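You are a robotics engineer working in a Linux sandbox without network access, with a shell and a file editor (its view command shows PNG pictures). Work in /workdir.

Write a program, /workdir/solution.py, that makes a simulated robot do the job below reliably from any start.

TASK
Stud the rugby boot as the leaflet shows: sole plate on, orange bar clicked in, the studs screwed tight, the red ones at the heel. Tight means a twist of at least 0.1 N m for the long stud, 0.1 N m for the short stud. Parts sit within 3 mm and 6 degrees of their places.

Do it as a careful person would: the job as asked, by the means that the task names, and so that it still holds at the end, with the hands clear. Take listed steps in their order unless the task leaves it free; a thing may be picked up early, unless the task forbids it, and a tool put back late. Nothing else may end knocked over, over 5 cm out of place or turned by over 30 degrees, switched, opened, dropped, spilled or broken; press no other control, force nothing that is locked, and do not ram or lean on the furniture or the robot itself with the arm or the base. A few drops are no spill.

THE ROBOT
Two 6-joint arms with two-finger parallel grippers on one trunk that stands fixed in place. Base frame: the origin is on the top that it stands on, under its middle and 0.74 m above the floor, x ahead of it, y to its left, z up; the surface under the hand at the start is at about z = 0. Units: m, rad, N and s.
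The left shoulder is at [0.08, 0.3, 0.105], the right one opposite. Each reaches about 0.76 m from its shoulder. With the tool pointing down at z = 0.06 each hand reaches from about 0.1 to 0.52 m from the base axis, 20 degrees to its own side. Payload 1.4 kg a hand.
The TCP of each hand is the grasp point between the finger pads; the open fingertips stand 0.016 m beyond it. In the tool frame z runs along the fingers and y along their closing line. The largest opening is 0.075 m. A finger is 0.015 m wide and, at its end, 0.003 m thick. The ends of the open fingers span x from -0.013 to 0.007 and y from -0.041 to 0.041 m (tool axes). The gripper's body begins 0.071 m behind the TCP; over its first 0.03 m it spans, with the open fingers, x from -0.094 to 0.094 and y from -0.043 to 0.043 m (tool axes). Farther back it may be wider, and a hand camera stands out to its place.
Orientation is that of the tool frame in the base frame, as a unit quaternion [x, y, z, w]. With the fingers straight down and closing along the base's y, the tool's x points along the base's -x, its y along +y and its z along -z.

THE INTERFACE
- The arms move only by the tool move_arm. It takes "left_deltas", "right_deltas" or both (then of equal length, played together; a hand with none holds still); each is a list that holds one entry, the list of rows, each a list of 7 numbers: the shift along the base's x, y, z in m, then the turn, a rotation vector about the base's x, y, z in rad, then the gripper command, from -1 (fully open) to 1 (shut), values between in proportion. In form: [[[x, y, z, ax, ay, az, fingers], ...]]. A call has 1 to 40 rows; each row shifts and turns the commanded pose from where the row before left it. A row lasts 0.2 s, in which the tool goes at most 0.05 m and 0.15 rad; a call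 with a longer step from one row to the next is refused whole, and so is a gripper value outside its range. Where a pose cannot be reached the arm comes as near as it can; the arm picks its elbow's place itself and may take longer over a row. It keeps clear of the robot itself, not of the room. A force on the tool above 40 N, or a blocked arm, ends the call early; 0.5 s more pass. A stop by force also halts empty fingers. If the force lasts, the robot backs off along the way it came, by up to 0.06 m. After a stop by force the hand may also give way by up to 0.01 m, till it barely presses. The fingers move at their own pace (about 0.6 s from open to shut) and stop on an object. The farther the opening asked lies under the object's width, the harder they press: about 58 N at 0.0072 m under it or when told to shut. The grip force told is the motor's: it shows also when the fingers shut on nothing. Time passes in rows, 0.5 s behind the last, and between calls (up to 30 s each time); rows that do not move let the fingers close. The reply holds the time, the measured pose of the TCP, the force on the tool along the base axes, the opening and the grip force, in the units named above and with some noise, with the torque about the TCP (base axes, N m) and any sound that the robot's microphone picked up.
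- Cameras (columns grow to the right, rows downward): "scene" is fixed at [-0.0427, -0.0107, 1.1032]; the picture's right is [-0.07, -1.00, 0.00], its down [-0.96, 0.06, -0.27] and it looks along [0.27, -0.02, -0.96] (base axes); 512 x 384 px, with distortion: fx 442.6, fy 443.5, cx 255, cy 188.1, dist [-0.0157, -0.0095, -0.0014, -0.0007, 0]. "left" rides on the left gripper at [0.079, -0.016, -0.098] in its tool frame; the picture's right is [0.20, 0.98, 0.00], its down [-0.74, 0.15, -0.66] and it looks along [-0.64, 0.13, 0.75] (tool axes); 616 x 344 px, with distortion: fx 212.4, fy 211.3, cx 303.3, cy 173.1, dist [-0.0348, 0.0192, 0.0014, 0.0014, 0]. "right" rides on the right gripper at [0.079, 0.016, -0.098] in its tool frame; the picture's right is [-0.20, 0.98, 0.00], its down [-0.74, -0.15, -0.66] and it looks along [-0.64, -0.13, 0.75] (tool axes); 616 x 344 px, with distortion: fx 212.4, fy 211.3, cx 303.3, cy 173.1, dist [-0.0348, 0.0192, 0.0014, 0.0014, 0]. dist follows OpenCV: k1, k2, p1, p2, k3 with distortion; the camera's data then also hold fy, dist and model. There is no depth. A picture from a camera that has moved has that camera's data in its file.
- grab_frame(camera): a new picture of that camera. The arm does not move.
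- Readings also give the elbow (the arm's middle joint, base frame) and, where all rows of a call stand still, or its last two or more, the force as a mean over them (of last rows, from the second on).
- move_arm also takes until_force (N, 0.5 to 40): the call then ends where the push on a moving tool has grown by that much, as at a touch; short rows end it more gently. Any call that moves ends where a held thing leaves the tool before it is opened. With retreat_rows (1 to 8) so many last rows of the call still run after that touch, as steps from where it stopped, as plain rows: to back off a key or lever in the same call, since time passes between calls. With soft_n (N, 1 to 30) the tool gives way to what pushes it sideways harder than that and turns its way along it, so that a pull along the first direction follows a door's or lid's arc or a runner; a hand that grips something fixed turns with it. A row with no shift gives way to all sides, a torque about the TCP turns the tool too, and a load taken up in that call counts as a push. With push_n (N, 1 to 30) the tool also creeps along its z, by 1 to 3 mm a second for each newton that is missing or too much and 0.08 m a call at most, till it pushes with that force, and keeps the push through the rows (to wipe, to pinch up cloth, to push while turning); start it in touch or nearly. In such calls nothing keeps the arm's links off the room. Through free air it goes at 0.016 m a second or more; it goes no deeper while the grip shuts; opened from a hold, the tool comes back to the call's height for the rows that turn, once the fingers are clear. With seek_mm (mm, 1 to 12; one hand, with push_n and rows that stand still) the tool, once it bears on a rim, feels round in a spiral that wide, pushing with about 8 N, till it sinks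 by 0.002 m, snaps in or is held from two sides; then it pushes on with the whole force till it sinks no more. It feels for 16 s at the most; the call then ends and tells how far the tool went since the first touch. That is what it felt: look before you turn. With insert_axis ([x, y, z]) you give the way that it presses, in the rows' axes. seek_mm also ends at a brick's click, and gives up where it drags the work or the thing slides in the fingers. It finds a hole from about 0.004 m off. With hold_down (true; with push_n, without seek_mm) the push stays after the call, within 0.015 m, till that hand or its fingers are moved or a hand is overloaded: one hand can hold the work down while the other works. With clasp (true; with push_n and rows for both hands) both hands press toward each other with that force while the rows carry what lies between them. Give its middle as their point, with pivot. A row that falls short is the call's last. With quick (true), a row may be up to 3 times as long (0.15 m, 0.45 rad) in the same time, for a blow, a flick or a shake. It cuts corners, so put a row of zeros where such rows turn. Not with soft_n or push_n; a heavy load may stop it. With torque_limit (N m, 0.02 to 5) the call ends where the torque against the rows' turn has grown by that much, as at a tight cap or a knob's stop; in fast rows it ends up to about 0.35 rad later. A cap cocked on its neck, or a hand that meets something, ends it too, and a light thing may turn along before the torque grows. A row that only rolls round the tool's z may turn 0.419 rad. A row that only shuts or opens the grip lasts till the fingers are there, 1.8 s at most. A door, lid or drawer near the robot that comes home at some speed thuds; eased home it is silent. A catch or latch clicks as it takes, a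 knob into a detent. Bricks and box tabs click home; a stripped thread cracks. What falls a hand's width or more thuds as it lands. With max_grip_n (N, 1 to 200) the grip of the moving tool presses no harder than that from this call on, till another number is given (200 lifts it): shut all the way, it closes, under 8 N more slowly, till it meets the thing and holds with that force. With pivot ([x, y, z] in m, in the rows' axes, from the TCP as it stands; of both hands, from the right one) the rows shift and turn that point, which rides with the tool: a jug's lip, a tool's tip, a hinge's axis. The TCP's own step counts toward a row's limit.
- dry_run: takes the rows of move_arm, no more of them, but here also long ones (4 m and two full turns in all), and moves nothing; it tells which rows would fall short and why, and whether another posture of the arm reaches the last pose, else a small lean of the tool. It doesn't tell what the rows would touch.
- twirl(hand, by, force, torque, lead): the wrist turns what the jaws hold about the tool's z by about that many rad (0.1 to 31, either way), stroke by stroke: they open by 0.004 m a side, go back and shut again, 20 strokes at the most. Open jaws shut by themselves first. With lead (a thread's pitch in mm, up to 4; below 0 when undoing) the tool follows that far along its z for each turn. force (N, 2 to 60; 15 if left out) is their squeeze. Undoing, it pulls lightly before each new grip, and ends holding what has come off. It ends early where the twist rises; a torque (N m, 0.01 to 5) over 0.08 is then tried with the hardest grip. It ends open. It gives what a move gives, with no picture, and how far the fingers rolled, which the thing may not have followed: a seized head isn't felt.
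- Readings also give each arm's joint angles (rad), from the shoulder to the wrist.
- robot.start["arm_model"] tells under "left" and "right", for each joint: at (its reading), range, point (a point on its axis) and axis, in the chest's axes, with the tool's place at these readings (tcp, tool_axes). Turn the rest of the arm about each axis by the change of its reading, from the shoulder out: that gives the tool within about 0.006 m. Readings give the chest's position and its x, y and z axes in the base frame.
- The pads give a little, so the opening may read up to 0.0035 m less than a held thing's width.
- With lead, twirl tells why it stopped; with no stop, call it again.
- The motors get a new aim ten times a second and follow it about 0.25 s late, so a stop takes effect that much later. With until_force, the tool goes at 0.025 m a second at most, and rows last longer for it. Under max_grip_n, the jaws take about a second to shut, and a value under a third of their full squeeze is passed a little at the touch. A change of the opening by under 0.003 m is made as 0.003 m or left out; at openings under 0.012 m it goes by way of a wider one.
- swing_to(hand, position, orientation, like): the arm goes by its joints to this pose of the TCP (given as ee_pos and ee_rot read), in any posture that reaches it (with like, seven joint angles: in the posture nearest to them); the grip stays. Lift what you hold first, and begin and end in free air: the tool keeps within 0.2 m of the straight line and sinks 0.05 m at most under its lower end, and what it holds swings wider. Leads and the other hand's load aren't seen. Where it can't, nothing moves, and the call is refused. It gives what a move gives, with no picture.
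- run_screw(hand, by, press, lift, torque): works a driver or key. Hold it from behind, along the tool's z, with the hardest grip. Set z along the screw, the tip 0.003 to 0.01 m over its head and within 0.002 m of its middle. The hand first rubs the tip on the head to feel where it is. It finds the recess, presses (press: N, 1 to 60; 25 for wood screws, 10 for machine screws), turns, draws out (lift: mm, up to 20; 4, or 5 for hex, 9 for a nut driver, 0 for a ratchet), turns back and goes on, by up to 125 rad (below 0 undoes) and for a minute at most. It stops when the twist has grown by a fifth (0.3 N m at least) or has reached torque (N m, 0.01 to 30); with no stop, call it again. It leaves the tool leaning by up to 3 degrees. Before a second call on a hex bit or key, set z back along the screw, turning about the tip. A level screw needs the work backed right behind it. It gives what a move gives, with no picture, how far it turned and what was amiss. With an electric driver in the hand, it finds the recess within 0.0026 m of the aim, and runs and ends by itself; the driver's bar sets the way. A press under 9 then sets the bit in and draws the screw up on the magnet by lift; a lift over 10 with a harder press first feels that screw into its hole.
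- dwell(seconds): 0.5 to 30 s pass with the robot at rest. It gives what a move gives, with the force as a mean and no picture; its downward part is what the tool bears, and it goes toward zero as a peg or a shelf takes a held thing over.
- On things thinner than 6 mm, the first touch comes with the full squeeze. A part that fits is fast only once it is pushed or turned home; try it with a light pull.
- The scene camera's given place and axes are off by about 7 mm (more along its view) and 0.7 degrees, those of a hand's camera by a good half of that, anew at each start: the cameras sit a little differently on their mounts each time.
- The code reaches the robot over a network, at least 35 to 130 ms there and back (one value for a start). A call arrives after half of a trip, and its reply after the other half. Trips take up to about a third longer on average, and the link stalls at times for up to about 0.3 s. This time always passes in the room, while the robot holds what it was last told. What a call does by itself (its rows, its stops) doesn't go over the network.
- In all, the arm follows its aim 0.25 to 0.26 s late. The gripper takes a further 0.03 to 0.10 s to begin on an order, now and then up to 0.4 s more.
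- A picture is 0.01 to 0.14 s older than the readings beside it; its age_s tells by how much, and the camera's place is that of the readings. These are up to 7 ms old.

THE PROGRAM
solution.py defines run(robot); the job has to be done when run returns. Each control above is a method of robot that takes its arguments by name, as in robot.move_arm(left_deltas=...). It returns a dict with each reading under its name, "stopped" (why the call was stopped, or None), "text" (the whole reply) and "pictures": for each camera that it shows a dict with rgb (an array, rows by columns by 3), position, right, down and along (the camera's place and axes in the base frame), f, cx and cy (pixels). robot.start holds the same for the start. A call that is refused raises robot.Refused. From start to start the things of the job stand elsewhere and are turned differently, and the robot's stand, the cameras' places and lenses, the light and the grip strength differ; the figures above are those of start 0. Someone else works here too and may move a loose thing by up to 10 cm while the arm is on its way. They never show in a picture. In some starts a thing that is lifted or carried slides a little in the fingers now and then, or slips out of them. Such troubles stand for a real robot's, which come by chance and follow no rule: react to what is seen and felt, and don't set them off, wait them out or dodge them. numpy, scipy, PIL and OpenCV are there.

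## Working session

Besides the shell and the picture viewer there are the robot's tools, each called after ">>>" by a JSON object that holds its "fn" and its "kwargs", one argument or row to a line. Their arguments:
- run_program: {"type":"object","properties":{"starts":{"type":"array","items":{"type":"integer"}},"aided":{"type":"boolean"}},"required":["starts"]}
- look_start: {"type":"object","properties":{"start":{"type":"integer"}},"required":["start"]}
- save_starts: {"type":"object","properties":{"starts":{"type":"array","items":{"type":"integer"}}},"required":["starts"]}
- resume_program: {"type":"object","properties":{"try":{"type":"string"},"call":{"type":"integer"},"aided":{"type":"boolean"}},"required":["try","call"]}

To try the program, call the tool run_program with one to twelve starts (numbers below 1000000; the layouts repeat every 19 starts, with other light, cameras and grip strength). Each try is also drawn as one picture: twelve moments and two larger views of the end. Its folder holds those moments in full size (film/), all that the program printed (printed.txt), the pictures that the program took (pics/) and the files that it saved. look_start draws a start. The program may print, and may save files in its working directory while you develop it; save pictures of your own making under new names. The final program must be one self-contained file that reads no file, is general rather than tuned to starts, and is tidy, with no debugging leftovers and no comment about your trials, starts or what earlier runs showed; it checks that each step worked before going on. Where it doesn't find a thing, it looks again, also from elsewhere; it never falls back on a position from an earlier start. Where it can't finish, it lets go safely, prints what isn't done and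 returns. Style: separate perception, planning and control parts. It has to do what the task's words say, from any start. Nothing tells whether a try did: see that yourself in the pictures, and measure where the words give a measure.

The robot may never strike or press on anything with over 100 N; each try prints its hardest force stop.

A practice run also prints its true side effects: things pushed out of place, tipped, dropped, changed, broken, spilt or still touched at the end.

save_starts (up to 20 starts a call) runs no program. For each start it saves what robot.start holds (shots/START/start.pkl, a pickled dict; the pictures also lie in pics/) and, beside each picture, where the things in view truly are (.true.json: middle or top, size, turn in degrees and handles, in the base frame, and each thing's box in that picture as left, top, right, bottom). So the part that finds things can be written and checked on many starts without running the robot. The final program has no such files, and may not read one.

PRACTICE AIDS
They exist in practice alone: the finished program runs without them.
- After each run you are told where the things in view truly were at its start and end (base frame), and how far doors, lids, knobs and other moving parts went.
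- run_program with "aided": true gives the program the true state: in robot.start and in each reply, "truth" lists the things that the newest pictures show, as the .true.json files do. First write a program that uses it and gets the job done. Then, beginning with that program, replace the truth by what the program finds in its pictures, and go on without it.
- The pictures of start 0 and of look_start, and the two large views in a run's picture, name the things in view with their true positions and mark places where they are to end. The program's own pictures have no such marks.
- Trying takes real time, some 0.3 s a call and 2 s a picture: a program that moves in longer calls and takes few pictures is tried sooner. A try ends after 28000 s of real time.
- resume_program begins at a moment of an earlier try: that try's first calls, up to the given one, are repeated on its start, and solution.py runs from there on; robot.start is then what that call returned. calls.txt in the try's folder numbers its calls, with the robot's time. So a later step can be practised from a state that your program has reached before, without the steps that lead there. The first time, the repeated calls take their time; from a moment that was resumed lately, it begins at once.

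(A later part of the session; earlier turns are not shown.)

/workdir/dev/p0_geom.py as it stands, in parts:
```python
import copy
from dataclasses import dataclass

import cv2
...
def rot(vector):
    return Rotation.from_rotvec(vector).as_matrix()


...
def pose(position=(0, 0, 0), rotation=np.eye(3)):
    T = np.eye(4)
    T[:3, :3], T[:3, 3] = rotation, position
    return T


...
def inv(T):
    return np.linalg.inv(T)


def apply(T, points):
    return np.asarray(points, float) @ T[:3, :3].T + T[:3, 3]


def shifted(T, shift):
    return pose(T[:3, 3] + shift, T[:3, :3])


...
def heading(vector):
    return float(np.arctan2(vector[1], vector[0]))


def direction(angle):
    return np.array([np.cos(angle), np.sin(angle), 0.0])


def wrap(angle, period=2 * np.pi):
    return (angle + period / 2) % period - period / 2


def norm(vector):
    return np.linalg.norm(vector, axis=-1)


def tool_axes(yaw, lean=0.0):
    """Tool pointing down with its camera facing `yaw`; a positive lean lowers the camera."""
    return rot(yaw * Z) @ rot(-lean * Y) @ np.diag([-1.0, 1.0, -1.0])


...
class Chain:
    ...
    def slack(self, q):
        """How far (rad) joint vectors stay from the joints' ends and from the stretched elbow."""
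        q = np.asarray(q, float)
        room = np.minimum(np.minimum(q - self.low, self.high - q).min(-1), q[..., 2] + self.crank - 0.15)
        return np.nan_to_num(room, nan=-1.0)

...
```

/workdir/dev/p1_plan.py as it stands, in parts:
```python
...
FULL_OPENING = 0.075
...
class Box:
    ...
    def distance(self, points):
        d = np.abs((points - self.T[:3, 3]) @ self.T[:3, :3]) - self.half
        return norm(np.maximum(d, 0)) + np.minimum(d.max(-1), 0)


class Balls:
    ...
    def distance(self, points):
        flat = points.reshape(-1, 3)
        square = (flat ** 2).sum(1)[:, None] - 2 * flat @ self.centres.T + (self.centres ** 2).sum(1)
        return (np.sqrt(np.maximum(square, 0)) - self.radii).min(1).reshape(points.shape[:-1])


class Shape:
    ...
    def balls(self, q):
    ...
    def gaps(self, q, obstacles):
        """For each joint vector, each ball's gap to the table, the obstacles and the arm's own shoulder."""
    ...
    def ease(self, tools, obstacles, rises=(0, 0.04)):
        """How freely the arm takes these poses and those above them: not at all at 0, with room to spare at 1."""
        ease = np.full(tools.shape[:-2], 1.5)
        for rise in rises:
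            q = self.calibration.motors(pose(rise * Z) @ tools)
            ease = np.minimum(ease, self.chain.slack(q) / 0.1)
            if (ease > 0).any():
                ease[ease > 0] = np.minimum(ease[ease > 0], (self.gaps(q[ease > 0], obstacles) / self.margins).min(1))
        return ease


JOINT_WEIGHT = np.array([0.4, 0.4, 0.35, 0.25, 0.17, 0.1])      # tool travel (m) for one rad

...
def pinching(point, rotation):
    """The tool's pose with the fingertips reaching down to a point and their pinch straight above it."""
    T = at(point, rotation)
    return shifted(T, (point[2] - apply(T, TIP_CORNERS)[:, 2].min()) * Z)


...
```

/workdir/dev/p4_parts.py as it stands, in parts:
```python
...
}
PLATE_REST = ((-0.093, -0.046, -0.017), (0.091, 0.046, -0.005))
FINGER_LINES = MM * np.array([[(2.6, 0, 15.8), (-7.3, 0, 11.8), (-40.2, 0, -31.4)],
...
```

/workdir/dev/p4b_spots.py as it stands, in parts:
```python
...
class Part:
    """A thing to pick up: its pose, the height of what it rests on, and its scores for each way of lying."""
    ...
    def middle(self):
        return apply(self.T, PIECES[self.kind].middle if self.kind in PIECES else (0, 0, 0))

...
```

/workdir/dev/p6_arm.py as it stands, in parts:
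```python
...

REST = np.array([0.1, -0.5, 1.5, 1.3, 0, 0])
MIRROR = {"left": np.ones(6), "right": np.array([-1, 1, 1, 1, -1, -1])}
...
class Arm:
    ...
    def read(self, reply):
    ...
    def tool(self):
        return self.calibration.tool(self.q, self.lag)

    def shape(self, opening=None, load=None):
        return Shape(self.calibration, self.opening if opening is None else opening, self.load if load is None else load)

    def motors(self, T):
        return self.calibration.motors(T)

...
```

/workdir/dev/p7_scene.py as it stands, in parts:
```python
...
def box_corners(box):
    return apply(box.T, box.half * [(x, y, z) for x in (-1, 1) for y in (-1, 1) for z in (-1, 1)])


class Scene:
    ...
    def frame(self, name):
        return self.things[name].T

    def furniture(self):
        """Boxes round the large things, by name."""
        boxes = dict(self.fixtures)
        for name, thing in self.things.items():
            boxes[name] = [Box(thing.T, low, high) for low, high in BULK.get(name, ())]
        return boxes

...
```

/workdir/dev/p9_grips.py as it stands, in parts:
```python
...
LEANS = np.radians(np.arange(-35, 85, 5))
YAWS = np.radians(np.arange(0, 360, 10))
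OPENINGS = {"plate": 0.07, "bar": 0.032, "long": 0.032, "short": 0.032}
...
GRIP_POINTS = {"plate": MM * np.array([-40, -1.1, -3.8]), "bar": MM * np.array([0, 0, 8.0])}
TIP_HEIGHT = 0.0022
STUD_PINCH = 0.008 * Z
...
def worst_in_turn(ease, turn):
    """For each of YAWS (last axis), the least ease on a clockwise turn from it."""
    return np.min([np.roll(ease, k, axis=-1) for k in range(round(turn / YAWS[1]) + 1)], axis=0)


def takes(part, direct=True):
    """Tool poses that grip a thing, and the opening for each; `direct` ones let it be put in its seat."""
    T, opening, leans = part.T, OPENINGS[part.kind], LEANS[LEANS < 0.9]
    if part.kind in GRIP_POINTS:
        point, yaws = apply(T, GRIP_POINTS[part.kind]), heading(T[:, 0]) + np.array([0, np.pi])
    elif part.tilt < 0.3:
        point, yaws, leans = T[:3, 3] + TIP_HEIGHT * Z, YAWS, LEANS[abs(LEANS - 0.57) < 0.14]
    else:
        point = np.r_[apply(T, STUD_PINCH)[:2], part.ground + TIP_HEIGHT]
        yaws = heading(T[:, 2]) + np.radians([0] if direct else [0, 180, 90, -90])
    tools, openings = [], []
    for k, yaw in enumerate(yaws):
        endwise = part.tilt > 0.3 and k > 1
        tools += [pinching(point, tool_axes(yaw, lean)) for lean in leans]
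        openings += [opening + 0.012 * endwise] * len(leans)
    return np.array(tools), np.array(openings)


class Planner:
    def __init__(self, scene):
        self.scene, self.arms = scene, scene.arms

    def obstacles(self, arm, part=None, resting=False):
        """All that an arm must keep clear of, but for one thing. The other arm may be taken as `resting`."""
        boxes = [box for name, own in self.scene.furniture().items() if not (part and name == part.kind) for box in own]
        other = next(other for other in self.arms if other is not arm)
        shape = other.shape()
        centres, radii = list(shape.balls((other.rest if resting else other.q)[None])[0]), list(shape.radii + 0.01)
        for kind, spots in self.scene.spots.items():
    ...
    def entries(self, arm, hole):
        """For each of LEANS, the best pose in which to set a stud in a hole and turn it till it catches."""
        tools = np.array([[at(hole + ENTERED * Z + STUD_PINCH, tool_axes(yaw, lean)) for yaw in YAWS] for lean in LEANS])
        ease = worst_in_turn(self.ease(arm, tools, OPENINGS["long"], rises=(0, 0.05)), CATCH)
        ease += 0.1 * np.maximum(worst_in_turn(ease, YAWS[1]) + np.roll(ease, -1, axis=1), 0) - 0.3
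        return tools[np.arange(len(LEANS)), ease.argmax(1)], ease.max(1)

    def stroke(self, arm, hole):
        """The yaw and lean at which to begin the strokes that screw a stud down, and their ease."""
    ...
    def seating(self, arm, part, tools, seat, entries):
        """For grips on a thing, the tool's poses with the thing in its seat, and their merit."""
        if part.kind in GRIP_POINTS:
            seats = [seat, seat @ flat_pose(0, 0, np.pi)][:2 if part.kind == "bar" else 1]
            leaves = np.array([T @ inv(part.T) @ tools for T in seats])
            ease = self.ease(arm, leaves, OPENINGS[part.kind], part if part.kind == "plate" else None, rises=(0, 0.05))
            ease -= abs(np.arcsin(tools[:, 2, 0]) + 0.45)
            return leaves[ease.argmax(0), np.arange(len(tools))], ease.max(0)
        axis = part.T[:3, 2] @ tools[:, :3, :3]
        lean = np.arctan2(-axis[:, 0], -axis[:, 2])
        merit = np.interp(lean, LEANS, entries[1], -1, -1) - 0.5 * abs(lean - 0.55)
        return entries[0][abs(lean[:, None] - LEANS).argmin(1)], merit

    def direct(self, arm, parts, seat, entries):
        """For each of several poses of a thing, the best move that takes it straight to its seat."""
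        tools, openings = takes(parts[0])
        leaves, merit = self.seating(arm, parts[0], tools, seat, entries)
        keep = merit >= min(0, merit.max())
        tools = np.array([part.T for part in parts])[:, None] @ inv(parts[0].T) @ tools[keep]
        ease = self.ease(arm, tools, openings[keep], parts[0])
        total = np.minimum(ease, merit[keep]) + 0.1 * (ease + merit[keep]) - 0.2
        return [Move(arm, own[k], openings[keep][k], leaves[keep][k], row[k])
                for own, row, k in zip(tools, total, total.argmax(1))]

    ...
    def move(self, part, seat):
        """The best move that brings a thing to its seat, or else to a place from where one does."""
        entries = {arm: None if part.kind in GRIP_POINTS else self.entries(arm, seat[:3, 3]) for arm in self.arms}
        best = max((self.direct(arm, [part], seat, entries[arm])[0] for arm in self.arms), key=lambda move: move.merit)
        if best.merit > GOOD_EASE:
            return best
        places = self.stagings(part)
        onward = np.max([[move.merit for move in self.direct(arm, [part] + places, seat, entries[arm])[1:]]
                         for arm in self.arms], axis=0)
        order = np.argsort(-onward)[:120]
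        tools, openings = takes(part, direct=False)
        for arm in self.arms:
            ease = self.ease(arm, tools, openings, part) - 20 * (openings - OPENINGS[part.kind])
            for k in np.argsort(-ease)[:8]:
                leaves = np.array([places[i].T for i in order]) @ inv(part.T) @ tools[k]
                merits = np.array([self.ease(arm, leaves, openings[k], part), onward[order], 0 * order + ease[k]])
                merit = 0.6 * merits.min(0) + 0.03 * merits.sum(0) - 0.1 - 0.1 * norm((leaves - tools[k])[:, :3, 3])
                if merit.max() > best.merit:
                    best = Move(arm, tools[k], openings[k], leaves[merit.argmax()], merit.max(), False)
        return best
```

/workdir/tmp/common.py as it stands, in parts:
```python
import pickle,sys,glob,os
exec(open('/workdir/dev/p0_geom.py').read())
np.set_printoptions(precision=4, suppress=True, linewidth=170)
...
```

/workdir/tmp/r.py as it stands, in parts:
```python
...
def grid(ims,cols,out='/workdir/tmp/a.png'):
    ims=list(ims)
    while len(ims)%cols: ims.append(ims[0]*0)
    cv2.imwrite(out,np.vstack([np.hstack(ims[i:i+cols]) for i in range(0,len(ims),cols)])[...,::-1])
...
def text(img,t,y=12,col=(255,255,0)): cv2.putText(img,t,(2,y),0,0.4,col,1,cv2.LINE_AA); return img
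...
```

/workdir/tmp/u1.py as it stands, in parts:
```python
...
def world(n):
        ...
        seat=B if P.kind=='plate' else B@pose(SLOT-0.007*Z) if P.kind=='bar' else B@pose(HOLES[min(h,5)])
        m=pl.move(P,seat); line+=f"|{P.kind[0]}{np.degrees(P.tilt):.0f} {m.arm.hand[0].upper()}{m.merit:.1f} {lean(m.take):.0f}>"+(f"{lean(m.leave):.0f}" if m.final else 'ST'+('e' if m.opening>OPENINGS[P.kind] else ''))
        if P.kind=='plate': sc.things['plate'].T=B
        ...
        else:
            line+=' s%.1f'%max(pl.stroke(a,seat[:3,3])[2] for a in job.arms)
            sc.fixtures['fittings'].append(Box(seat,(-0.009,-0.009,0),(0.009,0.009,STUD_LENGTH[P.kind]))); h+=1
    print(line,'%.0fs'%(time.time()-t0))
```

```bash
cd /workdir && python - <<'E'
p='dev/p1_plan.py'; s=open(p).read()
a=s.index('        ease = np.full(tools.shape[:-2], 1.5)'); b=s.index('JOINT_WEIGHT =')
s=s[:a]+'''        q = np.array([self.calibration.motors(pose(rise * Z) @ tools) for rise in rises])
        ease = np.minimum(self.chain.slack(q).min(0) / 0.1, 1.5)
        for level in q:
            hopeful = np.flatnonzero(ease > 0)
            for first in range(0, len(hopeful), 200):
                some = hopeful[first:first + 200]
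                ease[some] = np.minimum(ease[some], (self.gaps(level[some], obstacles) / self.margins).min(1))
        return ease


'''+s[b:]
open(p,'w').write(s)
E
timeout 550 python -u tmp/u1.py 0 1 2 3 4 5 6 7 8 9 10 11 12 13
```

```text
 0 |p0 L0.6 25>25|b0 R0.5 40>40|l100 R0.6 5>STe s1.5|l0 R1.5 35>35 s1.5|s90 R0.7 20>ST s1.5|s90 R1.2 -30>60 s1.5|s90 R0.7 20>ST s1.5|s90 R0.7 20>ST s1.5 6s
 1 |p0 L0.3 10>ST|b0 L0.9 30>30|l0 R1.5 40>40 s1.5|l100 R1.2 -30>70 s1.5|s90 R1.2 -30>60 s1.5|s90 R1.2 -20>70 s1.5|s0 R1.6 30>30 s1.5|s90 R1.1 -10>80 s1.5 1s
 2 |p0 L-6.4 -5>ST|b0 L0.5 -25>ST|l100 R0.2 -30>ST s1.5|l100 L1.1 -20>80 s1.5|s106 L1.1 -30>75 s1.5|s0 L1.6 30>30 s1.5|s90 R0.8 -5>ST s1.5|s90 R0.5 45>STe s1.5 4s
 3 |p0 L0.6 25>25|b0 L0.7 35>35|l0 R0.9 25>ST s1.5|l100 R0.7 20>ST s1.5|s90 L0.8 30>ST s1.5|s90 R0.8 20>ST s1.5|s0 R1.6 30>30 s1.5|s0 R1.6 30>30 s1.5 16s
 4 |p0 L0.5 25>25|b0 L0.9 30>30|l0 L1.6 35>35 s1.5|l100 R1.1 -25>75 s1.5|s90 R0.8 35>ST s1.5|s90 R1.1 -10>80 s1.5|s90 R0.7 20>ST s1.5|s90 R0.8 20>ST s1.5 4s
 5 |p0 L0.6 25>25|b0 L0.0 -30>ST|l100 R0.7 40>ST s1.5|l104 R-0.3 -35>STe s1.5|s0 L1.4 25>25 s1.5|s0 R1.4 25>25 s1.5|s90 R0.8 20>ST s1.5|s90 R0.8 20>ST s1.5 5s
 6 |p0 L0.6 30>30|b0 L0.6 40>40|l0 R1.5 40>40 s1.5|l100 L0.0 50>ST s1.5|s90 R0.8 25>ST s1.5|s90 R0.7 -30>60 s1.5|s90 R0.7 -15>ST s1.5|s90 R1.2 -30>60 s1.5 4s
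 7 |p0 L-6.5 20>ST|b0 L0.7 35>35|l100 L0.7 20>ST s1.5|l0 L1.6 30>30 s1.5|s90 L1.0 -30>60 s1.5|s90 L0.6 20>STe s1.5|s90 L1.2 -20>70 s1.5|s90 R1.2 -30>60 s1.5 3s
 8 |p0 L0.6 25>25|b0 L0.6 -5>ST|l100 R-0.2 -30>STe s1.5|l100 R1.1 -20>80 s1.5|s90 L0.7 20>ST s1.5|s90 R0.6 -25>ST s1.5|s90 R1.2 -15>75 s1.5|s90 R1.2 -20>70 s1.5 4s
 9 |p0 L0.6 25>25|b0 L0.5 45>ST|l100 R0.7 20>ST s1.5|l100 R1.2 -30>70 s1.5|s0 R1.6 30>30 s1.5|s0 R1.6 30>30 s1.5|s90 R0.8 20>ST s1.5|s90 L0.8 -10>80 s1.5 4s
10 |p0 L0.6 30>30|b0 L0.9 30>30|l100 R1.2 -30>70 s1.5|l100 R1.1 -25>75 s1.5|s90 R0.6 -25>65 s1.5|s90 L0.8 35>ST s1.5|s0 R1.6 30>30 s1.5|s90 R1.1 -10>80 s1.5 2s
11 |p0 L0.5 30>30|b0 L0.2 -35>ST|l100 R0.7 35>ST s1.5|l100 R0.7 25>ST s1.5|s0 L1.5 25>25 s1.5|s0 L1.5 25>25 s1.5|s90 L0.7 35>ST s1.5|s90 R1.2 -30>60 s1.5 4s
12 |p0 L0.3 10>ST|b0 R-0.4 50>ST|l100 R0.7 25>ST s1.5|l100 R0.8 -25>75 s1.5|s0 R1.5 30>30 s1.5|s90 R0.8 10>ST s1.5|s90 R0.8 15>ST s1.5|s90 R0.8 20>ST s1.5 6s
13 |p0 L0.6 30>30|b0 L0.9 30>30|l100 R0.2 -20>STe s1.5|l100 R0.7 20>ST s1.5|s90 L1.1 -20>70 s1.5|s90 R0.7 20>ST s1.5|s90 R0.8 5>ST s1.5|s90 R1.2 -15>75 s1.5 5s
```

```bash
cd /workdir && cat > tmp/u2.py <<'E'
import sys
src=open('/workdir/tmp/u1.py').read().split("if __name__")[0]; exec(src)
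ims=[]
for n in map(int,sys.argv[1:]):
    job,parts=world(n); sc=job.scene; S=520; img=np.full((440,400,3),255,np.uint8)
    f=lambda P:(np.c_[200-np.atleast_2d(P)[:,1]*S*0.75,420-np.atleast_2d(P)[:,0]*S*0.75-30]*16).astype(np.int32)
    for name,own in sc.furniture().items():
        for b in own:
            c=box_corners(b); cv2.polylines(img,[cv2.convexHull(f(c))],True,(90,90,90),1,cv2.LINE_AA,4)
    for P in parts:
        c=apply(P.T,PIECES[P.kind].model.corners); cv2.fillConvexPoly(img,cv2.convexHull(f(c)),{'bar':(255,140,0),'long':(220,0,0),'short':(0,0,200)}[P.kind],cv2.LINE_AA,4)
        if P.tilt>0.3: cv2.polylines(img,[f([P.middle,P.middle+0.035*P.T[:3,2]])],False,(0,160,0),1,cv2.LINE_AA,4)
    for nm in('boot','plate'): cv2.circle(img,tuple(int(v) for v in f(apply(sc.frame(nm),(0.13,0,0)))[0]),40,(0,0,0),-1,cv2.LINE_AA,4)
    ims.append(text(img,str(n),col=(0,0,0)))
grid(ims,4)
E
python tmp/u2.py 2 5 6 7 8 11 12 13
```

```text
(no output)
```

View /workdir/tmp/a.png

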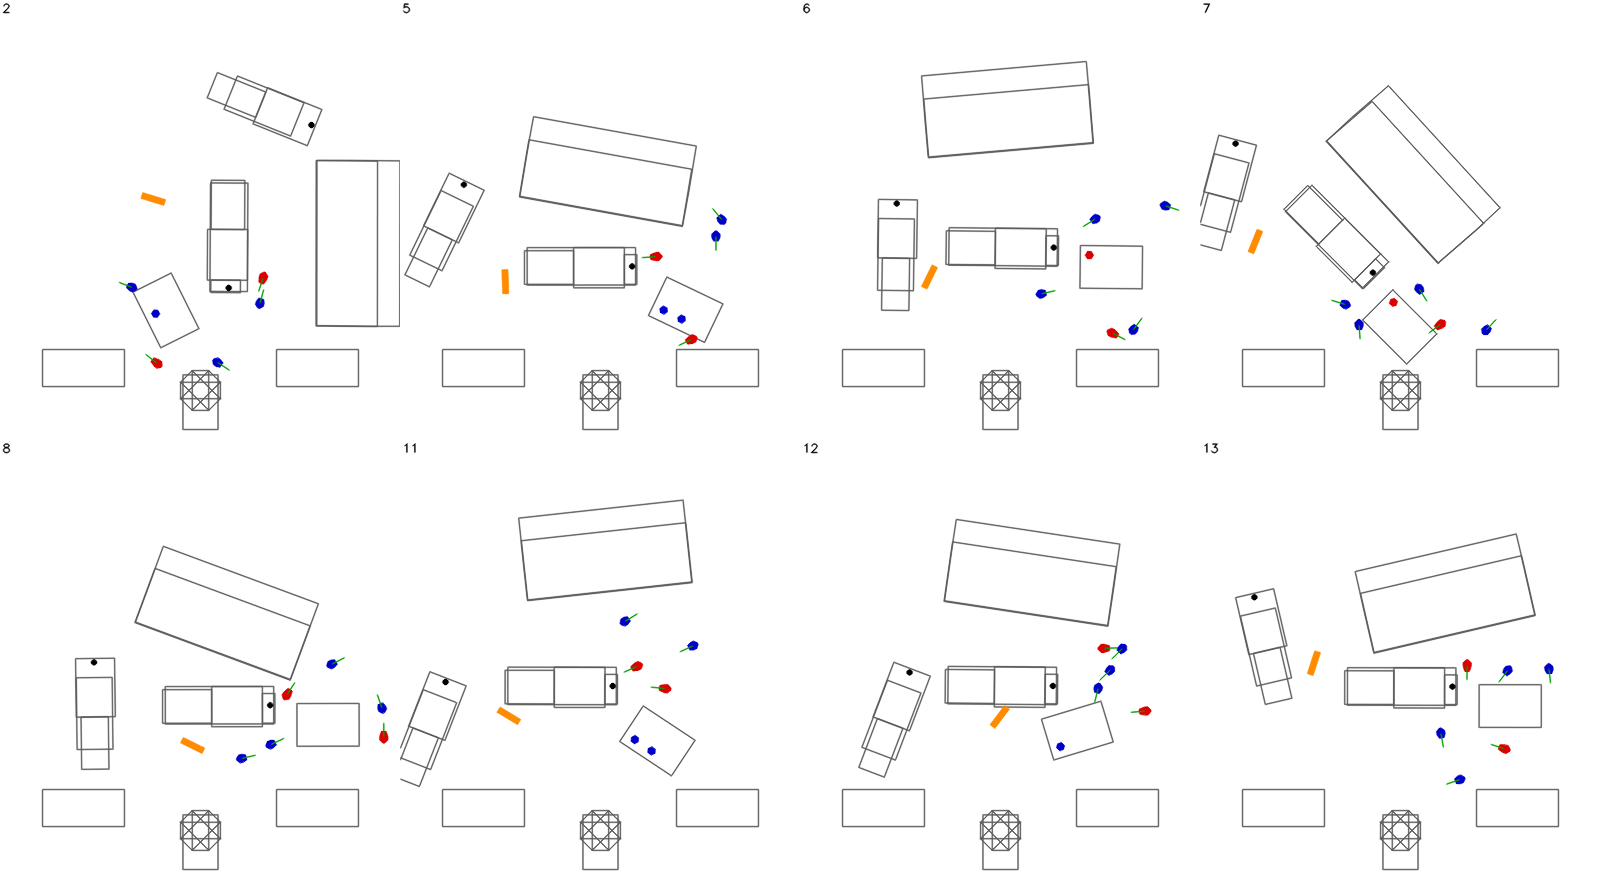

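```bash
cd /workdir && python - <<'E'
p='dev/p9_grips.py'; s=open(p).read()
a=s.index('def takes('); b=s.index('class Planner')
s=s[:a]+'''def takes(part, direct=True):
    """Tool poses that grip a thing, with their openings and awkwardness. Only `direct` ones can seat it."""
    T, leans, slides, offsets, rolls = part.T, LEANS[LEANS < 0.9], [0], [0], [0]
    if part.kind in GRIP_POINTS:
        point, yaw, offsets = apply(T, GRIP_POINTS[part.kind]), heading(T[:, 0]), [0, np.pi]
    elif part.tilt < 0.3:
        point, yaw, offsets, leans = T[:3, 3] + TIP_HEIGHT * Z, 0, YAWS, LEANS[abs(LEANS - 0.57) < 0.14]
    else:
        point, yaw = np.r_[apply(T, STUD_PINCH)[:2], part.ground + TIP_HEIGHT], heading(T[:, 2])
    if part.kind == "bar" and not direct:
        point, slides, rolls = point - 0.005 * Z, [0, -0.02, 0.02], [0, -0.2, 0.2]
        offsets = np.radians([0, 15, -15, 180, 165, 195])
    elif part.kind == "plate" and not direct:
        offsets = np.radians([0, 15, -15, 30, -30, 180, 165, 195, 150, 210])
    elif part.tilt > 0.3 and not direct:
        point, leans, offsets, rolls = np.r_[part.middle[:2], point[2]], leans[1::2], np.radians(np.arange(0, 360, 18)), [0, -0.25, 0.25]
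    found = []
    for slide, offset, roll in itertools.product(slides, offsets, rolls):
        across = 0 if part.tilt < 0.3 and part.kind not in GRIP_POINTS else abs(np.sin(offset))
        opening = min(OPENINGS[part.kind] + 0.008 * across, FULL_OPENING)
        place = point + slide * direction(yaw) + abs(roll) * opening / 2.5 * Z
        awkward = 0.2 * across + 0.6 * across * abs(np.cos(offset)) + abs(roll) + 8 * abs(slide)
        found += [(pinching(place, rot(roll * direction(yaw + offset)) @ tool_axes(yaw + offset, lean)), opening, awkward)
                  for lean in leans]
    return [np.array(column) for column in zip(*found)]


'''+s[b:]
s=s.replace("tools, openings = takes(parts[0])","tools, openings, _ = takes(parts[0])")
s=s.replace('''        tools, openings = takes(part, direct=False)
        for arm in self.arms:
            ease = self.ease(arm, tools, openings, part) - 20 * (openings - OPENINGS[part.kind])
            for k in np.argsort(-ease)[:8]:''','''        tools, openings, awkward = takes(part, direct=False)
        for arm in self.arms:
            ease = self.ease(arm, tools, openings, part)
            ease = np.where(ease > 0, ease * (1 - np.minimum(awkward, 0.8)), ease)
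            for k in np.argsort(-ease)[:16]:''')
s=s.replace('''merit = 0.6 * merits.min(0) + 0.03 * merits.sum(0) - 0.1 - 0.1 * norm((leaves - tools[k])[:, :3, 3])''','''merit = 0.1 * merits.min(0) * (3 + merits.sum(0).clip(0) / 2 - 2 * norm((leaves - tools[k])[:, :3, 3]))''')
s=s.replace('''        total = np.minimum(ease, merit[keep]) + 0.1 * (ease + merit[keep]) - 0.2''','''        total = np.minimum(ease, merit[keep]) * (0.7 + 0.1 * (ease + merit[keep]).clip(0))''')
s=s.replace('''        ease += 0.1 * np.maximum(worst_in_turn(ease, YAWS[1]) + np.roll(ease, -1, axis=1), 0) - 0.3''','''        ease *= 0.7 + 0.1 * np.maximum(worst_in_turn(ease, YAWS[1]) + np.roll(ease, -1, axis=1), 0)''')
s=s.replace('''            ease -= abs(np.arcsin(tools[:, 2, 0]) + 0.45)''','''            ease *= 1 - 0.6 * abs(np.arcsin(tools[:, 2, 0]) + 0.45)''')
s=s.replace('''merit = np.interp(lean, LEANS, entries[1], -1, -1) - 0.5 * abs(lean - 0.55)''','''merit = np.interp(lean, LEANS, entries[1], -1, -1) * (1 - 0.6 * abs(lean - 0.55)).clip(0.1)''')
open(p,'w').write(s)
p='dev/p0_geom.py'; s=open(p).read(); s=s.replace("import copy\n","import copy\nimport itertools\n"); open(p,'w').write(s)
p='dev/p4_parts.py'; s=open(p).read(); s=s.replace("(0.091, 0.046, -0.005))","(0.091, 0.046, -0.007))").replace("-0.006)","-0.007)"); open(p,'w').write(s)
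p='dev/p6_arm.py'; s=open(p).read(); s=s.replace("REST = np.array([0.1,","REST = np.array([0.7,"); open(p,'w').write(s)
E
python - <<'E'
s=open('/workdir/tmp/u1.py').read()
s=s.replace("""else 'ST'+('e' if m.opening>OPENINGS[P.kind] else ''))""","""else 'ST')
        if m.merit<0.25: why.append(explain(pl,m,P))""").replace("h=0; t0","h=0; why=[]; t0").replace("(time.time()-t0))","(time.time()-t0),*['\\n      '+w for w in why])")
s=s.replace("if __name__","""def explain(pl,m,P):
    out=f"{P.kind} yawoff {np.degrees(wrap(heading(np.cross(m.take[:3,1],Z))-heading(P.T[:,0 if P.kind in GRIP_POINTS else 2]))):.0f} roll {m.take[2,1]:.2f}"
    for T in (m.take,m.leave):
        q=m.arm.motors(np.array([T,shifted(T,0.04*Z)])); sh=m.arm.shape(m.opening,()); obs=pl.obstacles(m.arm,P,True); sl=m.arm.chain.slack(q).min()
        out+=f' | slack {sl:.2f}'
        if sl>-0.5:
            g=sh.gaps(q,obs); r=(g/sh.margins); i,k=np.unravel_index(r.argmin(),r.shape); b=sh.balls(q)[i,k]; d=[o.distance(b[None])[0]-sh.radii[k] for o in obs]
            out+=f' gap {g[i,k]*1000:.1f} ball {k}'+(str(sh.tool[k,:3].round(3)) if k<len(sh.tool) else '')+(f' obs {np.argmin(d)}/{len(d)}' if min(d)<g[i,k]+1e-6 else ' self/table')
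    return out
if __name__""")
s=s.replace("line+=' s%.1f'%max(pl.stroke(a,seat[:3,3])[2] for a in job.arms)","se=max(pl.stroke(a,seat[:3,3])[2] for a in job.arms); line+=' s%.1f'%se if se<1.4 else ''")
open('/workdir/tmp/u1.py','w').write(s)
E
timeout 570 python -u tmp/u1.py 0 1 2 3 4 5 6 7 8 9 10 11 12 13
```

```text
 0 |p0 L1.1 30>30|b0 R0.6 40>40|l100 R0.3 -0>ST|l0 R1.4 35>35|s90 L0.5 20>ST|s90 R1.0 -30>60|s90 R0.4 20>ST|s90 R0.4 20>ST 7s
 1 |p0 L0.3 10>ST|b0 L0.8 30>30|l0 R1.3 40>40|l100 R0.8 -30>70|s90 R1.0 -30>60|s90 R0.9 -25>65|s0 R1.5 30>30|s90 R0.7 -10>80 1s
 2 |p0 L-1.4 40>ST|b0 L0.4 -0>ST|l100 R0.3 10>ST|l100 L0.7 -20>80|s106 L0.7 -30>75|s0 L1.5 30>30|s90 R0.5 -10>ST|s90 L0.3 -10>ST 6s 
      plate yawoff 0 roll 0.00 | slack -1.00 | slack 0.00 gap 2.0 ball 0[0.004 0.037 0.014] self/table
 3 |p0 L1.1 30>30|b0 L0.7 35>35|l0 R0.6 25>ST|l100 R0.4 20>ST|s90 L0.5 30>ST|s90 R0.5 20>ST|s0 R1.5 30>30|s0 R1.5 30>30 17s
 4 |p0 L0.5 25>25|b0 L0.8 30>30|l0 L1.4 35>35|l100 R0.7 -25>75|s90 R0.5 30>ST|s90 R0.7 -10>80|s90 R0.4 20>ST|s90 R0.5 20>ST 5s
 5 |p0 L1.2 25>25|b0 L0.4 -20>ST|l100 R0.3 40>ST|l104 R0.1 10>ST|s0 L1.3 25>25|s0 R1.3 25>25|s90 R0.5 20>ST|s90 R0.5 20>ST 7s 
      long yawoff -126 roll -0.25 | slack 0.22 gap 1.5 ball 15[-0.005 -0.021  0.01 ] obs 14/20 | slack 0.17 gap 1.8 ball 0[0.004 0.021 0.014] self/table
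 6 |p0 L1.1 30>30|b0 L0.7 40>40|l0 R1.3 40>40|l100 R0.3 -0>ST|s90 R0.5 20>ST|s90 R0.7 -30>60|s90 R0.4 -10>ST|s90 R1.0 -30>60 5s
 7 |p0 L-0.2 50>ST|b0 L0.7 35>35|l100 L0.4 20>ST|l0 L1.4 30>30|s90 L0.9 -30>60|s90 L0.4 20>ST|s90 L0.8 -20>70|s90 R1.0 -30>60 4s 
      plate yawoff 0 roll 0.00 | slack 0.94 gap 3.7 ball 14[ 0.004 -0.037  0.014] obs 7/16 | slack 0.11 gap -13.9 ball 28[ 0.087 -0.018 -0.11 ] obs 14/16
 8 |p0 L1.2 25>25|b0 R0.5 45>45|l100 R0.1 40>ST|l100 R0.7 -25>75|s90 L0.4 20>ST|s90 R0.4 -20>ST|s90 R0.7 -15>75|s90 R0.9 -25>65 4s 
      long yawoff 72 roll 0.25 | slack 0.64 gap 1.6 ball 14[ 0.004 -0.021  0.014] self/table | slack 0.60 gap 1.6 ball 14[ 0.004 -0.021  0.014] self/table
 9 |p0 L1.1 30>30|b0 L0.6 45>45|l100 R0.3 20>ST|l100 R0.8 -30>70|s0 R1.5 30>30|s0 R1.5 30>30|s90 R0.5 20>ST|s90 L0.5 -10>80 3s
10 |p0 L1.1 30>30|b0 L0.8 30>30|l100 R0.8 -30>70|l100 R0.7 -25>75|s90 R0.6 -25>65|s90 L0.5 40>ST|s0 R1.5 30>30|s90 R0.7 -15>75 2s
11 |p0 L0.9 40>40|b0 L0.3 -30>ST|l100 R0.4 40>ST|l100 R0.4 30>ST|s0 L1.4 30>30|s0 R1.4 30>30|s90 L0.4 40>ST|s90 R1.0 -30>60 6s
12 |p0 L0.2 5>ST|b0 L0.3 45>ST|l100 R0.3 20>ST|l100 R0.7 -25>75|s0 R1.4 30>30|s90 R0.5 10>ST|s90 R0.5 10>ST|s90 R0.5 20>ST 8s 
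      plate yawoff 0 roll 0.00 | slack 0.48 gap 4.0 ball 14[ 0.004 -0.037  0.014] obs 7/16 | slack 0.49 gap 2.1 ball 14[ 0.004 -0.037  0.014] self/table
13 |p0 L1.2 30>30|b0 L0.8 30>30|l100 R0.2 -20>ST|l100 R0.4 20>ST|s90 L0.8 -20>70|s90 R0.4 20>ST|s90 R0.5 -0>ST|s90 R0.8 -20>70 6s 
      long yawoff 90 roll 0.00 | slack 0.38 gap 6.5 ball 28[ 0.087  0.018 -0.11 ] obs 10/19 | slack 0.07 gap 2.5 ball 0[0.004 0.022 0.014] self/table
```

```bash
cd /workdir && cat > tmp/u3.py <<'E'
src=open('/workdir/tmp/u1.py').read().split("if __name__")[0]; exec(src)
for n in (1,12,7):
    job,parts=world(n); sc=job.scene; pl=Planner(sc); B=sc.frame('boot'); P=Part('plate',sc.frame('plate'),0.012); arm=job.arms[0]
    t,o,_=takes(P); 
    if n==7: t=t[18:]
    else: t=t[:18]
    t=t[7:17]; print(n,np.round([lean(x) for x in t])); print(' pick',pl.ease(arm,t,0.07,P).round(1),arm.chain.slack(arm.motors(t)).round(2)); 
    for a in job.arms: print(' place',pl.ease(a,B@inv(P.T)@t,0.07,P).round(1),a.chain.slack(a.motors(B@inv(P.T)@t)).round(2))
    print(arm.motors(t[4]), arm.chain.low, arm.chain.high)
job,parts=world(2); sc=job.scene; pl=Planner(sc); B=sc.frame('boot'); P=Part('plate',sc.frame('plate'),0.012); arm=job.arms[1]
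print(P.T[:3,3],B[:3,3])
for x in (-0.04,0.035,0.094,0.13):
  for off in (0,20,30,40,50,60,90):
    t=np.array([pinching(apply(P.T,(x,0,-0.004)),tool_axes(heading(P.T[:,0])+np.pi-np.radians(off),l)) for l in np.radians([30,40,45,50,55])])
    print(x,off,pl.ease(arm,t,0.07,P,rises=(0,0.02)).round(1),end=' ; ')
  print()
E
python tmp/u3.py
```

```text
1 [-0.  5. 10. 15. 20. 25. 30. 35. 40. 45.]
 pick [ 1.2  1.3  1.3  0.6 -0.2 -0.8 -1.3 -1.7 -2.1 -2.3] [0.6  0.66 0.65 0.58 0.52 0.45 0.39 0.32 0.26 0.19]
 place [-10.  -10.   -3.   -1.3  -0.1   0.9   1.3   1.3   1.2   1.2] [-0.24 -0.1   0.01  0.1   0.2   0.28  0.37  0.45  0.54  0.63]
 place [-10. -10. -10. -10. -10. -10. -10. -10. -10. -10.] [-0.27 -0.37 -1.   -1.   -1.   -1.   -1.   -1.   -1.   -1.  ]
[-0.1006 -0.4377  2.5364  0.7031 -0.0875 -0.2362] [-3.0194 -1.5359  0.0349 -1.5359 -1.5359 -2.0595] [2.5831 2.0595 3.0543 1.5359 1.5359 2.0595]
12 [-0.  5. 10. 15. 20. 25. 30. 35. 40. 45.]
 pick [ 1.2  1.3  1.   0.1 -0.5 -1.1 -1.5 -1.8 -2.  -2.2] [0.6  0.66 0.62 0.56 0.5  0.44 0.38 0.32 0.26 0.2 ]
 place [-10.  -10.   -2.3  -0.9   0.2   1.1   1.3   1.2   1.2   1.2] [-0.19 -0.07  0.03  0.13  0.22  0.3   0.39  0.47  0.55  0.64]
 place [-10. -10. -10. -10. -10. -10. -10. -10. -10. -10.] [-0.28 -0.33 -1.   -1.   -1.   -1.   -1.   -1.   -1.   -1.  ]
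[-0.0029 -0.4707  2.5536  0.73   -0.1223 -0.3408] [-3.0194 -1.5359  0.0349 -1.5359 -1.5359 -2.0595] [2.5831 2.0595 3.0543 1.5359 1.5359 2.0595]
7 [-0.  5. 10. 15. 20. 25. 30. 35. 40. 45.]
 pick [ -3.7  -4.   -4.3  -4.6  -4.9  -5.3 -10.  -10.  -10.  -10. ] [-0.37 -0.4  -0.43 -0.46 -0.49 -0.53 -0.57 -1.   -1.   -1.  ]
 place [-2.7 -1.9 -1.3 -0.6 -0.   0.5  1.   1.2  1.2  1.2] [-0.04  0.02  0.07  0.13  0.18  0.23  0.28  0.32  0.37  0.41]
 place [-10. -10. -10. -10. -10. -10. -10. -10. -10. -10.] [-1.   -1.   -1.   -1.   -1.   -1.   -1.   -1.   -1.    0.12]
[0.3604 0.8788 0.9345 1.616  0.2075 2.5525] [-3.0194 -1.5359  0.0349 -1.5359 -1.5359 -2.0595] [2.5831 2.0595 3.0543 1.5359 1.5359 2.0595]
[ 0.729  -0.1639  0.017 ] [ 0.393  -0.0731  0.1428]
-0.04 0 [-10. -10. -10. -10. -10.] ; -0.04 20 [-10. -10. -10. -10. -10.] ; -0.04 30 [-10. -10. -10. -10. -10.] ; -0.04 40 [-10. -10. -10. -10. -10.] ; -0.04 50 [-10. -10. -10. -10. -10.] ; -0.04 60 [-10. -10. -10. -10. -10.] ; -0.04 90 [-10. -10. -10. -10. -10.] ; 
0.035 0 [-10. -10. -10. -10. -10.] ; 0.035 20 [-10. -10. -10. -10. -10.] ; 0.035 30 [-10.  -10.  -10.  -10.    0.1] ; 0.035 40 [-10.  -10.  -10.    1.1   0.1] ; 0.035 50 [-10.  -10.  -10.    1.1   0.1] ; 0.035 60 [-10.  -10.  -10.    1.1   0.1] ; 0.035 90 [-10.  -10.  -10.  -10.    0.1] ; 
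0.094 0 [-10. -10. -10. -10. -10.] ; 0.094 20 [-10.  -10.  -10.  -10.   -2.6] ; 0.094 30 [-10.  -10.   -0.1  -3.1  -3.8] ; 0.094 40 [-10.  -10.   -0.6  -1.3  -2. ] ; 0.094 50 [-10.    0.2   1.2   0.9   0.1] ; 0.094 60 [-10.    1.2   1.2   1.1   0.1] ; 0.094 90 [-10.  -10.    1.1   1.1   0.1] ; 
0.13 0 [-10. -10. -10. -10. -10.] ; 0.13 20 [-10.  -10.  -10.   -3.9  -3.9] ; 0.13 30 [-10.  -10.   -5.3  -5.4  -5.5] ; 0.13 40 [-10.   -2.5  -3.3  -4.   -4.7] ; 0.13 50 [-10.   -0.6  -1.3  -2.   -2.5] ; 0.13 60 [-10.    1.5   0.9   0.2  -0.5] ; 0.13 90 [-10.    1.3   1.3   1.3   0.1] ; 
```

```bash
cd /workdir && for r in 012 013 014 015 016 017; do echo "== $r"; grep -h "torsion bar\|sole plate" runs/${r}_start0/printed.txt | cut -c1-140 | uniq | tail -7; done; grep -l torque_limit runs/*/solution.py; grep -n "torque_limit" -B8 -A6 runs/019_start0/solution.py | tail -32 | cut -c1-220
```

```text
== 012
       {'name': 'sole plate', 'centre': [0.366, 0.0, 0.143], 'yaw': -89.0, 'tilt': 1, 'foot_top_z': [0.137, 0.149]}
       {'name': 'sole plate', 'centre': [0.366, 0.0, 0.143], 'yaw': -89.0, 'tilt': 1, 'foot_top_z': [0.138, 0.148]}
       {'name': 'sole plate', 'centre': [0.367, 0.0, 0.14], 'yaw': -90.0, 'tilt': 0, 'foot_top_z': [0.138, 0.143]}
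== 013
       {'name': 'torsion bar', 'centre': [0.256, 0.108, 0.007], 'yaw': 61.0, 'tilt': 0, 'foot_top_z': [0.0, 0.014]}
       {'name': 'torsion bar', 'centre': [0.255, 0.109, 0.007], 'yaw': 61.0, 'tilt': 0, 'foot_top_z': [0.0, 0.014]}
       {'name': 'torsion bar', 'centre': [0.256, 0.108, 0.057], 'yaw': 61.0, 'tilt': 0, 'foot_top_z': [0.05, 0.064]}
       {'name': 'torsion bar', 'centre': [0.368, 0.033, 0.189], 'yaw': 89.0, 'tilt': 1, 'foot_top_z': [0.182, 0.196]}
       {'name': 'torsion bar', 'centre': [0.369, 0.036, 0.155], 'yaw': 90.0, 'tilt': 0, 'foot_top_z': [0.148, 0.162]}
       {'name': 'torsion bar', 'centre': [0.369, 0.037, 0.148], 'yaw': 90.0, 'tilt': 0, 'foot_top_z': [0.141, 0.155]}
== 014
       {'name': 'torsion bar', 'centre': [0.369, 0.037, 0.149], 'yaw': 90.0, 'tilt': 3, 'foot_top_z': [0.14, 0.157]}
       {'name': 'torsion bar', 'centre': [0.369, 0.037, 0.149], 'yaw': 90.0, 'tilt': 4, 'foot_top_z': [0.14, 0.157]}
       {'name': 'torsion bar', 'centre': [0.369, 0.037, 0.149], 'yaw': 90.0, 'tilt': 4, 'foot_top_z': [0.14, 0.158]}
       {'name': 'torsion bar', 'centre': [0.369, 0.037, 0.149], 'yaw': 90.0, 'tilt': 5, 'foot_top_z': [0.14, 0.158]}
       {'name': 'torsion bar', 'centre': [0.369, 0.037, 0.149], 'yaw': 90.0, 'tilt': 6, 'foot_top_z': [0.14, 0.158]}
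       {'name': 'torsion bar', 'centre': [0.368, 0.037, 0.15], 'yaw': 90.0, 'tilt': 2, 'foot_top_z': [0.142, 0.158]}
       {'name': 'torsion bar', 'centre': [0.369, 0.037, 0.146], 'yaw': 91.0, 'tilt': 0, 'foot_top_z': [0.139, 0.153]}
== 015
       {'name': 'torsion bar', 'centre': [0.369, 0.037, 0.146], 'yaw': 91.0, 'tilt': 0, 'foot_top_z': [0.139, 0.153]}
       {'name': 'torsion bar', 'centre': [0.369, 0.037, 0.146], 'yaw': 90.0, 'tilt': 0, 'foot_top_z': [0.139, 0.153]}
       {'name': 'torsion bar', 'centre': [0.369, 0.037, 0.145], 'yaw': 90.0, 'tilt': 0, 'foot_top_z': [0.138, 0.152]}
    L.push(0*Z,TIP,base); L.line(shifted(L.T,0.05*Z)); L.shot(); L.show('up','torsion bar')
== 016
== 017
runs/010_start0/solution.py
runs/017_start0/solution.py
runs/018_start0/solution.py
```

```bash
cd /workdir && grep -n "torque_limit" -B12 -A5 runs/018_start0/solution.py | tail -24 | cut -c1-250; tail -8 runs/018_start0/printed.txt | cut -c1-250; ls runs/022_start0/pics | grep png | tr '\n' ' '
```

```text
437-    return obs
438-HOLES=np.array([(-0.106,0.0212,0),(-0.106,-0.0212,0),(0.035,0.027,0),(0.035,-0.0322,0),(0.094,0.018,0),(0.094,-0.0313,0)])*1.006
439-def run(robot):
440-    LOG.append(('start','',{},robot.start))
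441-    try: work(robot,Arm(robot,'left'),Arm(robot,'right'),room(robot.start,flat_pose(0.37,0,-np.pi/2)))
442-    finally: pickle.dump(LOG,open('log.pkl','wb'))
443-def work(robot,L,R,obs):
444-    R.g=1; R.shot(); t0=time.time()
445-    inhand=np.array([0.0075,0,0.0208]); H=np.array([0.348,0.1025,0.1445])
446-    R.grip(0.03); R.line(at(H,tool_axes(1.45,0.6),inhand));R.line(at(H,tool_axes(1.45,0.6),inhand))
447-    for k in range(45):
448-        R.g=1; R.rows([[0]*6+[1]]*1)
449:        r=R.follow(between(at(H,R.T[:3,:3],inhand),at(H,tool_axes(1.45-np.pi/3,0.6),inhand),0.01,0.06,inhand),torque_limit=0.3); R.show('turned','long stud')
450-        if r['stopped']: break
451-        H[2]=max(0.1425,H[2]-0.00012)
452-        R.g=0.3; R.rows([[0]*6+[R.g]]*1)
453-        R.follow(between(R.T,at(H,tool_axes(1.45,0.6),inhand),0.01,0.12,inhand))
454-    R.shot(); R.show('end','long stud'); print(time.time()-t0)
turned t 513.5 pinch [347.9 102.8 157.2] F [-5.0, -10.4, -0.7] M [-0.07, 0.04, 0.12] op 0.0156 None []
       {'name': 'long stud', 'centre': [0.348, 0.105, 0.15], 'yaw': -5.0, 'tilt': 0, 'foot_top_z': [0.136, 0.164]}
  stopped  stopped in row 14 (right hand): the torque grew by the amount asked; the commanded pose is now the measured one
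turned t 523.7 pinch [350.4 103.6 157.9] F [0.5, 2.4, 1.9] M [-0.12, 0.02, -0.22] op 0.0159 stopped in row 14 (right hand): the torque grew by the amount asked; the commanded pose is now the measured one ['stopped in row 14 (right hand): the torque g
       {'name': 'long stud', 'centre': [0.348, 0.105, 0.15], 'yaw': -49.0, 'tilt': 0, 'foot_top_z': [0.136, 0.164]}
end t 523.7 pinch [350.4 103.6 157.9] F [0.5, 2.4, 1.9] M [-0.12, 0.02, -0.22] op 0.0159 stopped in row 14 (right hand): the torque grew by the amount asked; the commanded pose is now the measured one ['stopped in row 14 (right hand): the torque grew
       {'name': 'long stud', 'centre': [0.348, 0.105, 0.15], 'yaw': -49.0, 'tilt': 0, 'foot_top_z': [0.136, 0.164]}
500.7214574813843
095_right.png 097_right.png 102_right.png 104_right.png 106_right.png 109_right.png 112_right.png 118_right.png 119_left.png 121_right.png 122_left.png 125_right.png 126_left.png 130_right.png 131_left.png 135_right.png 137_right.png 141_right.png 143_right.png 145_right.png 148_right.png 152_right.png 157_right.png 158_left.png 160_right.png 161_left.png 163_right.png 164_left.png 169_right.png 170_left.png 
```

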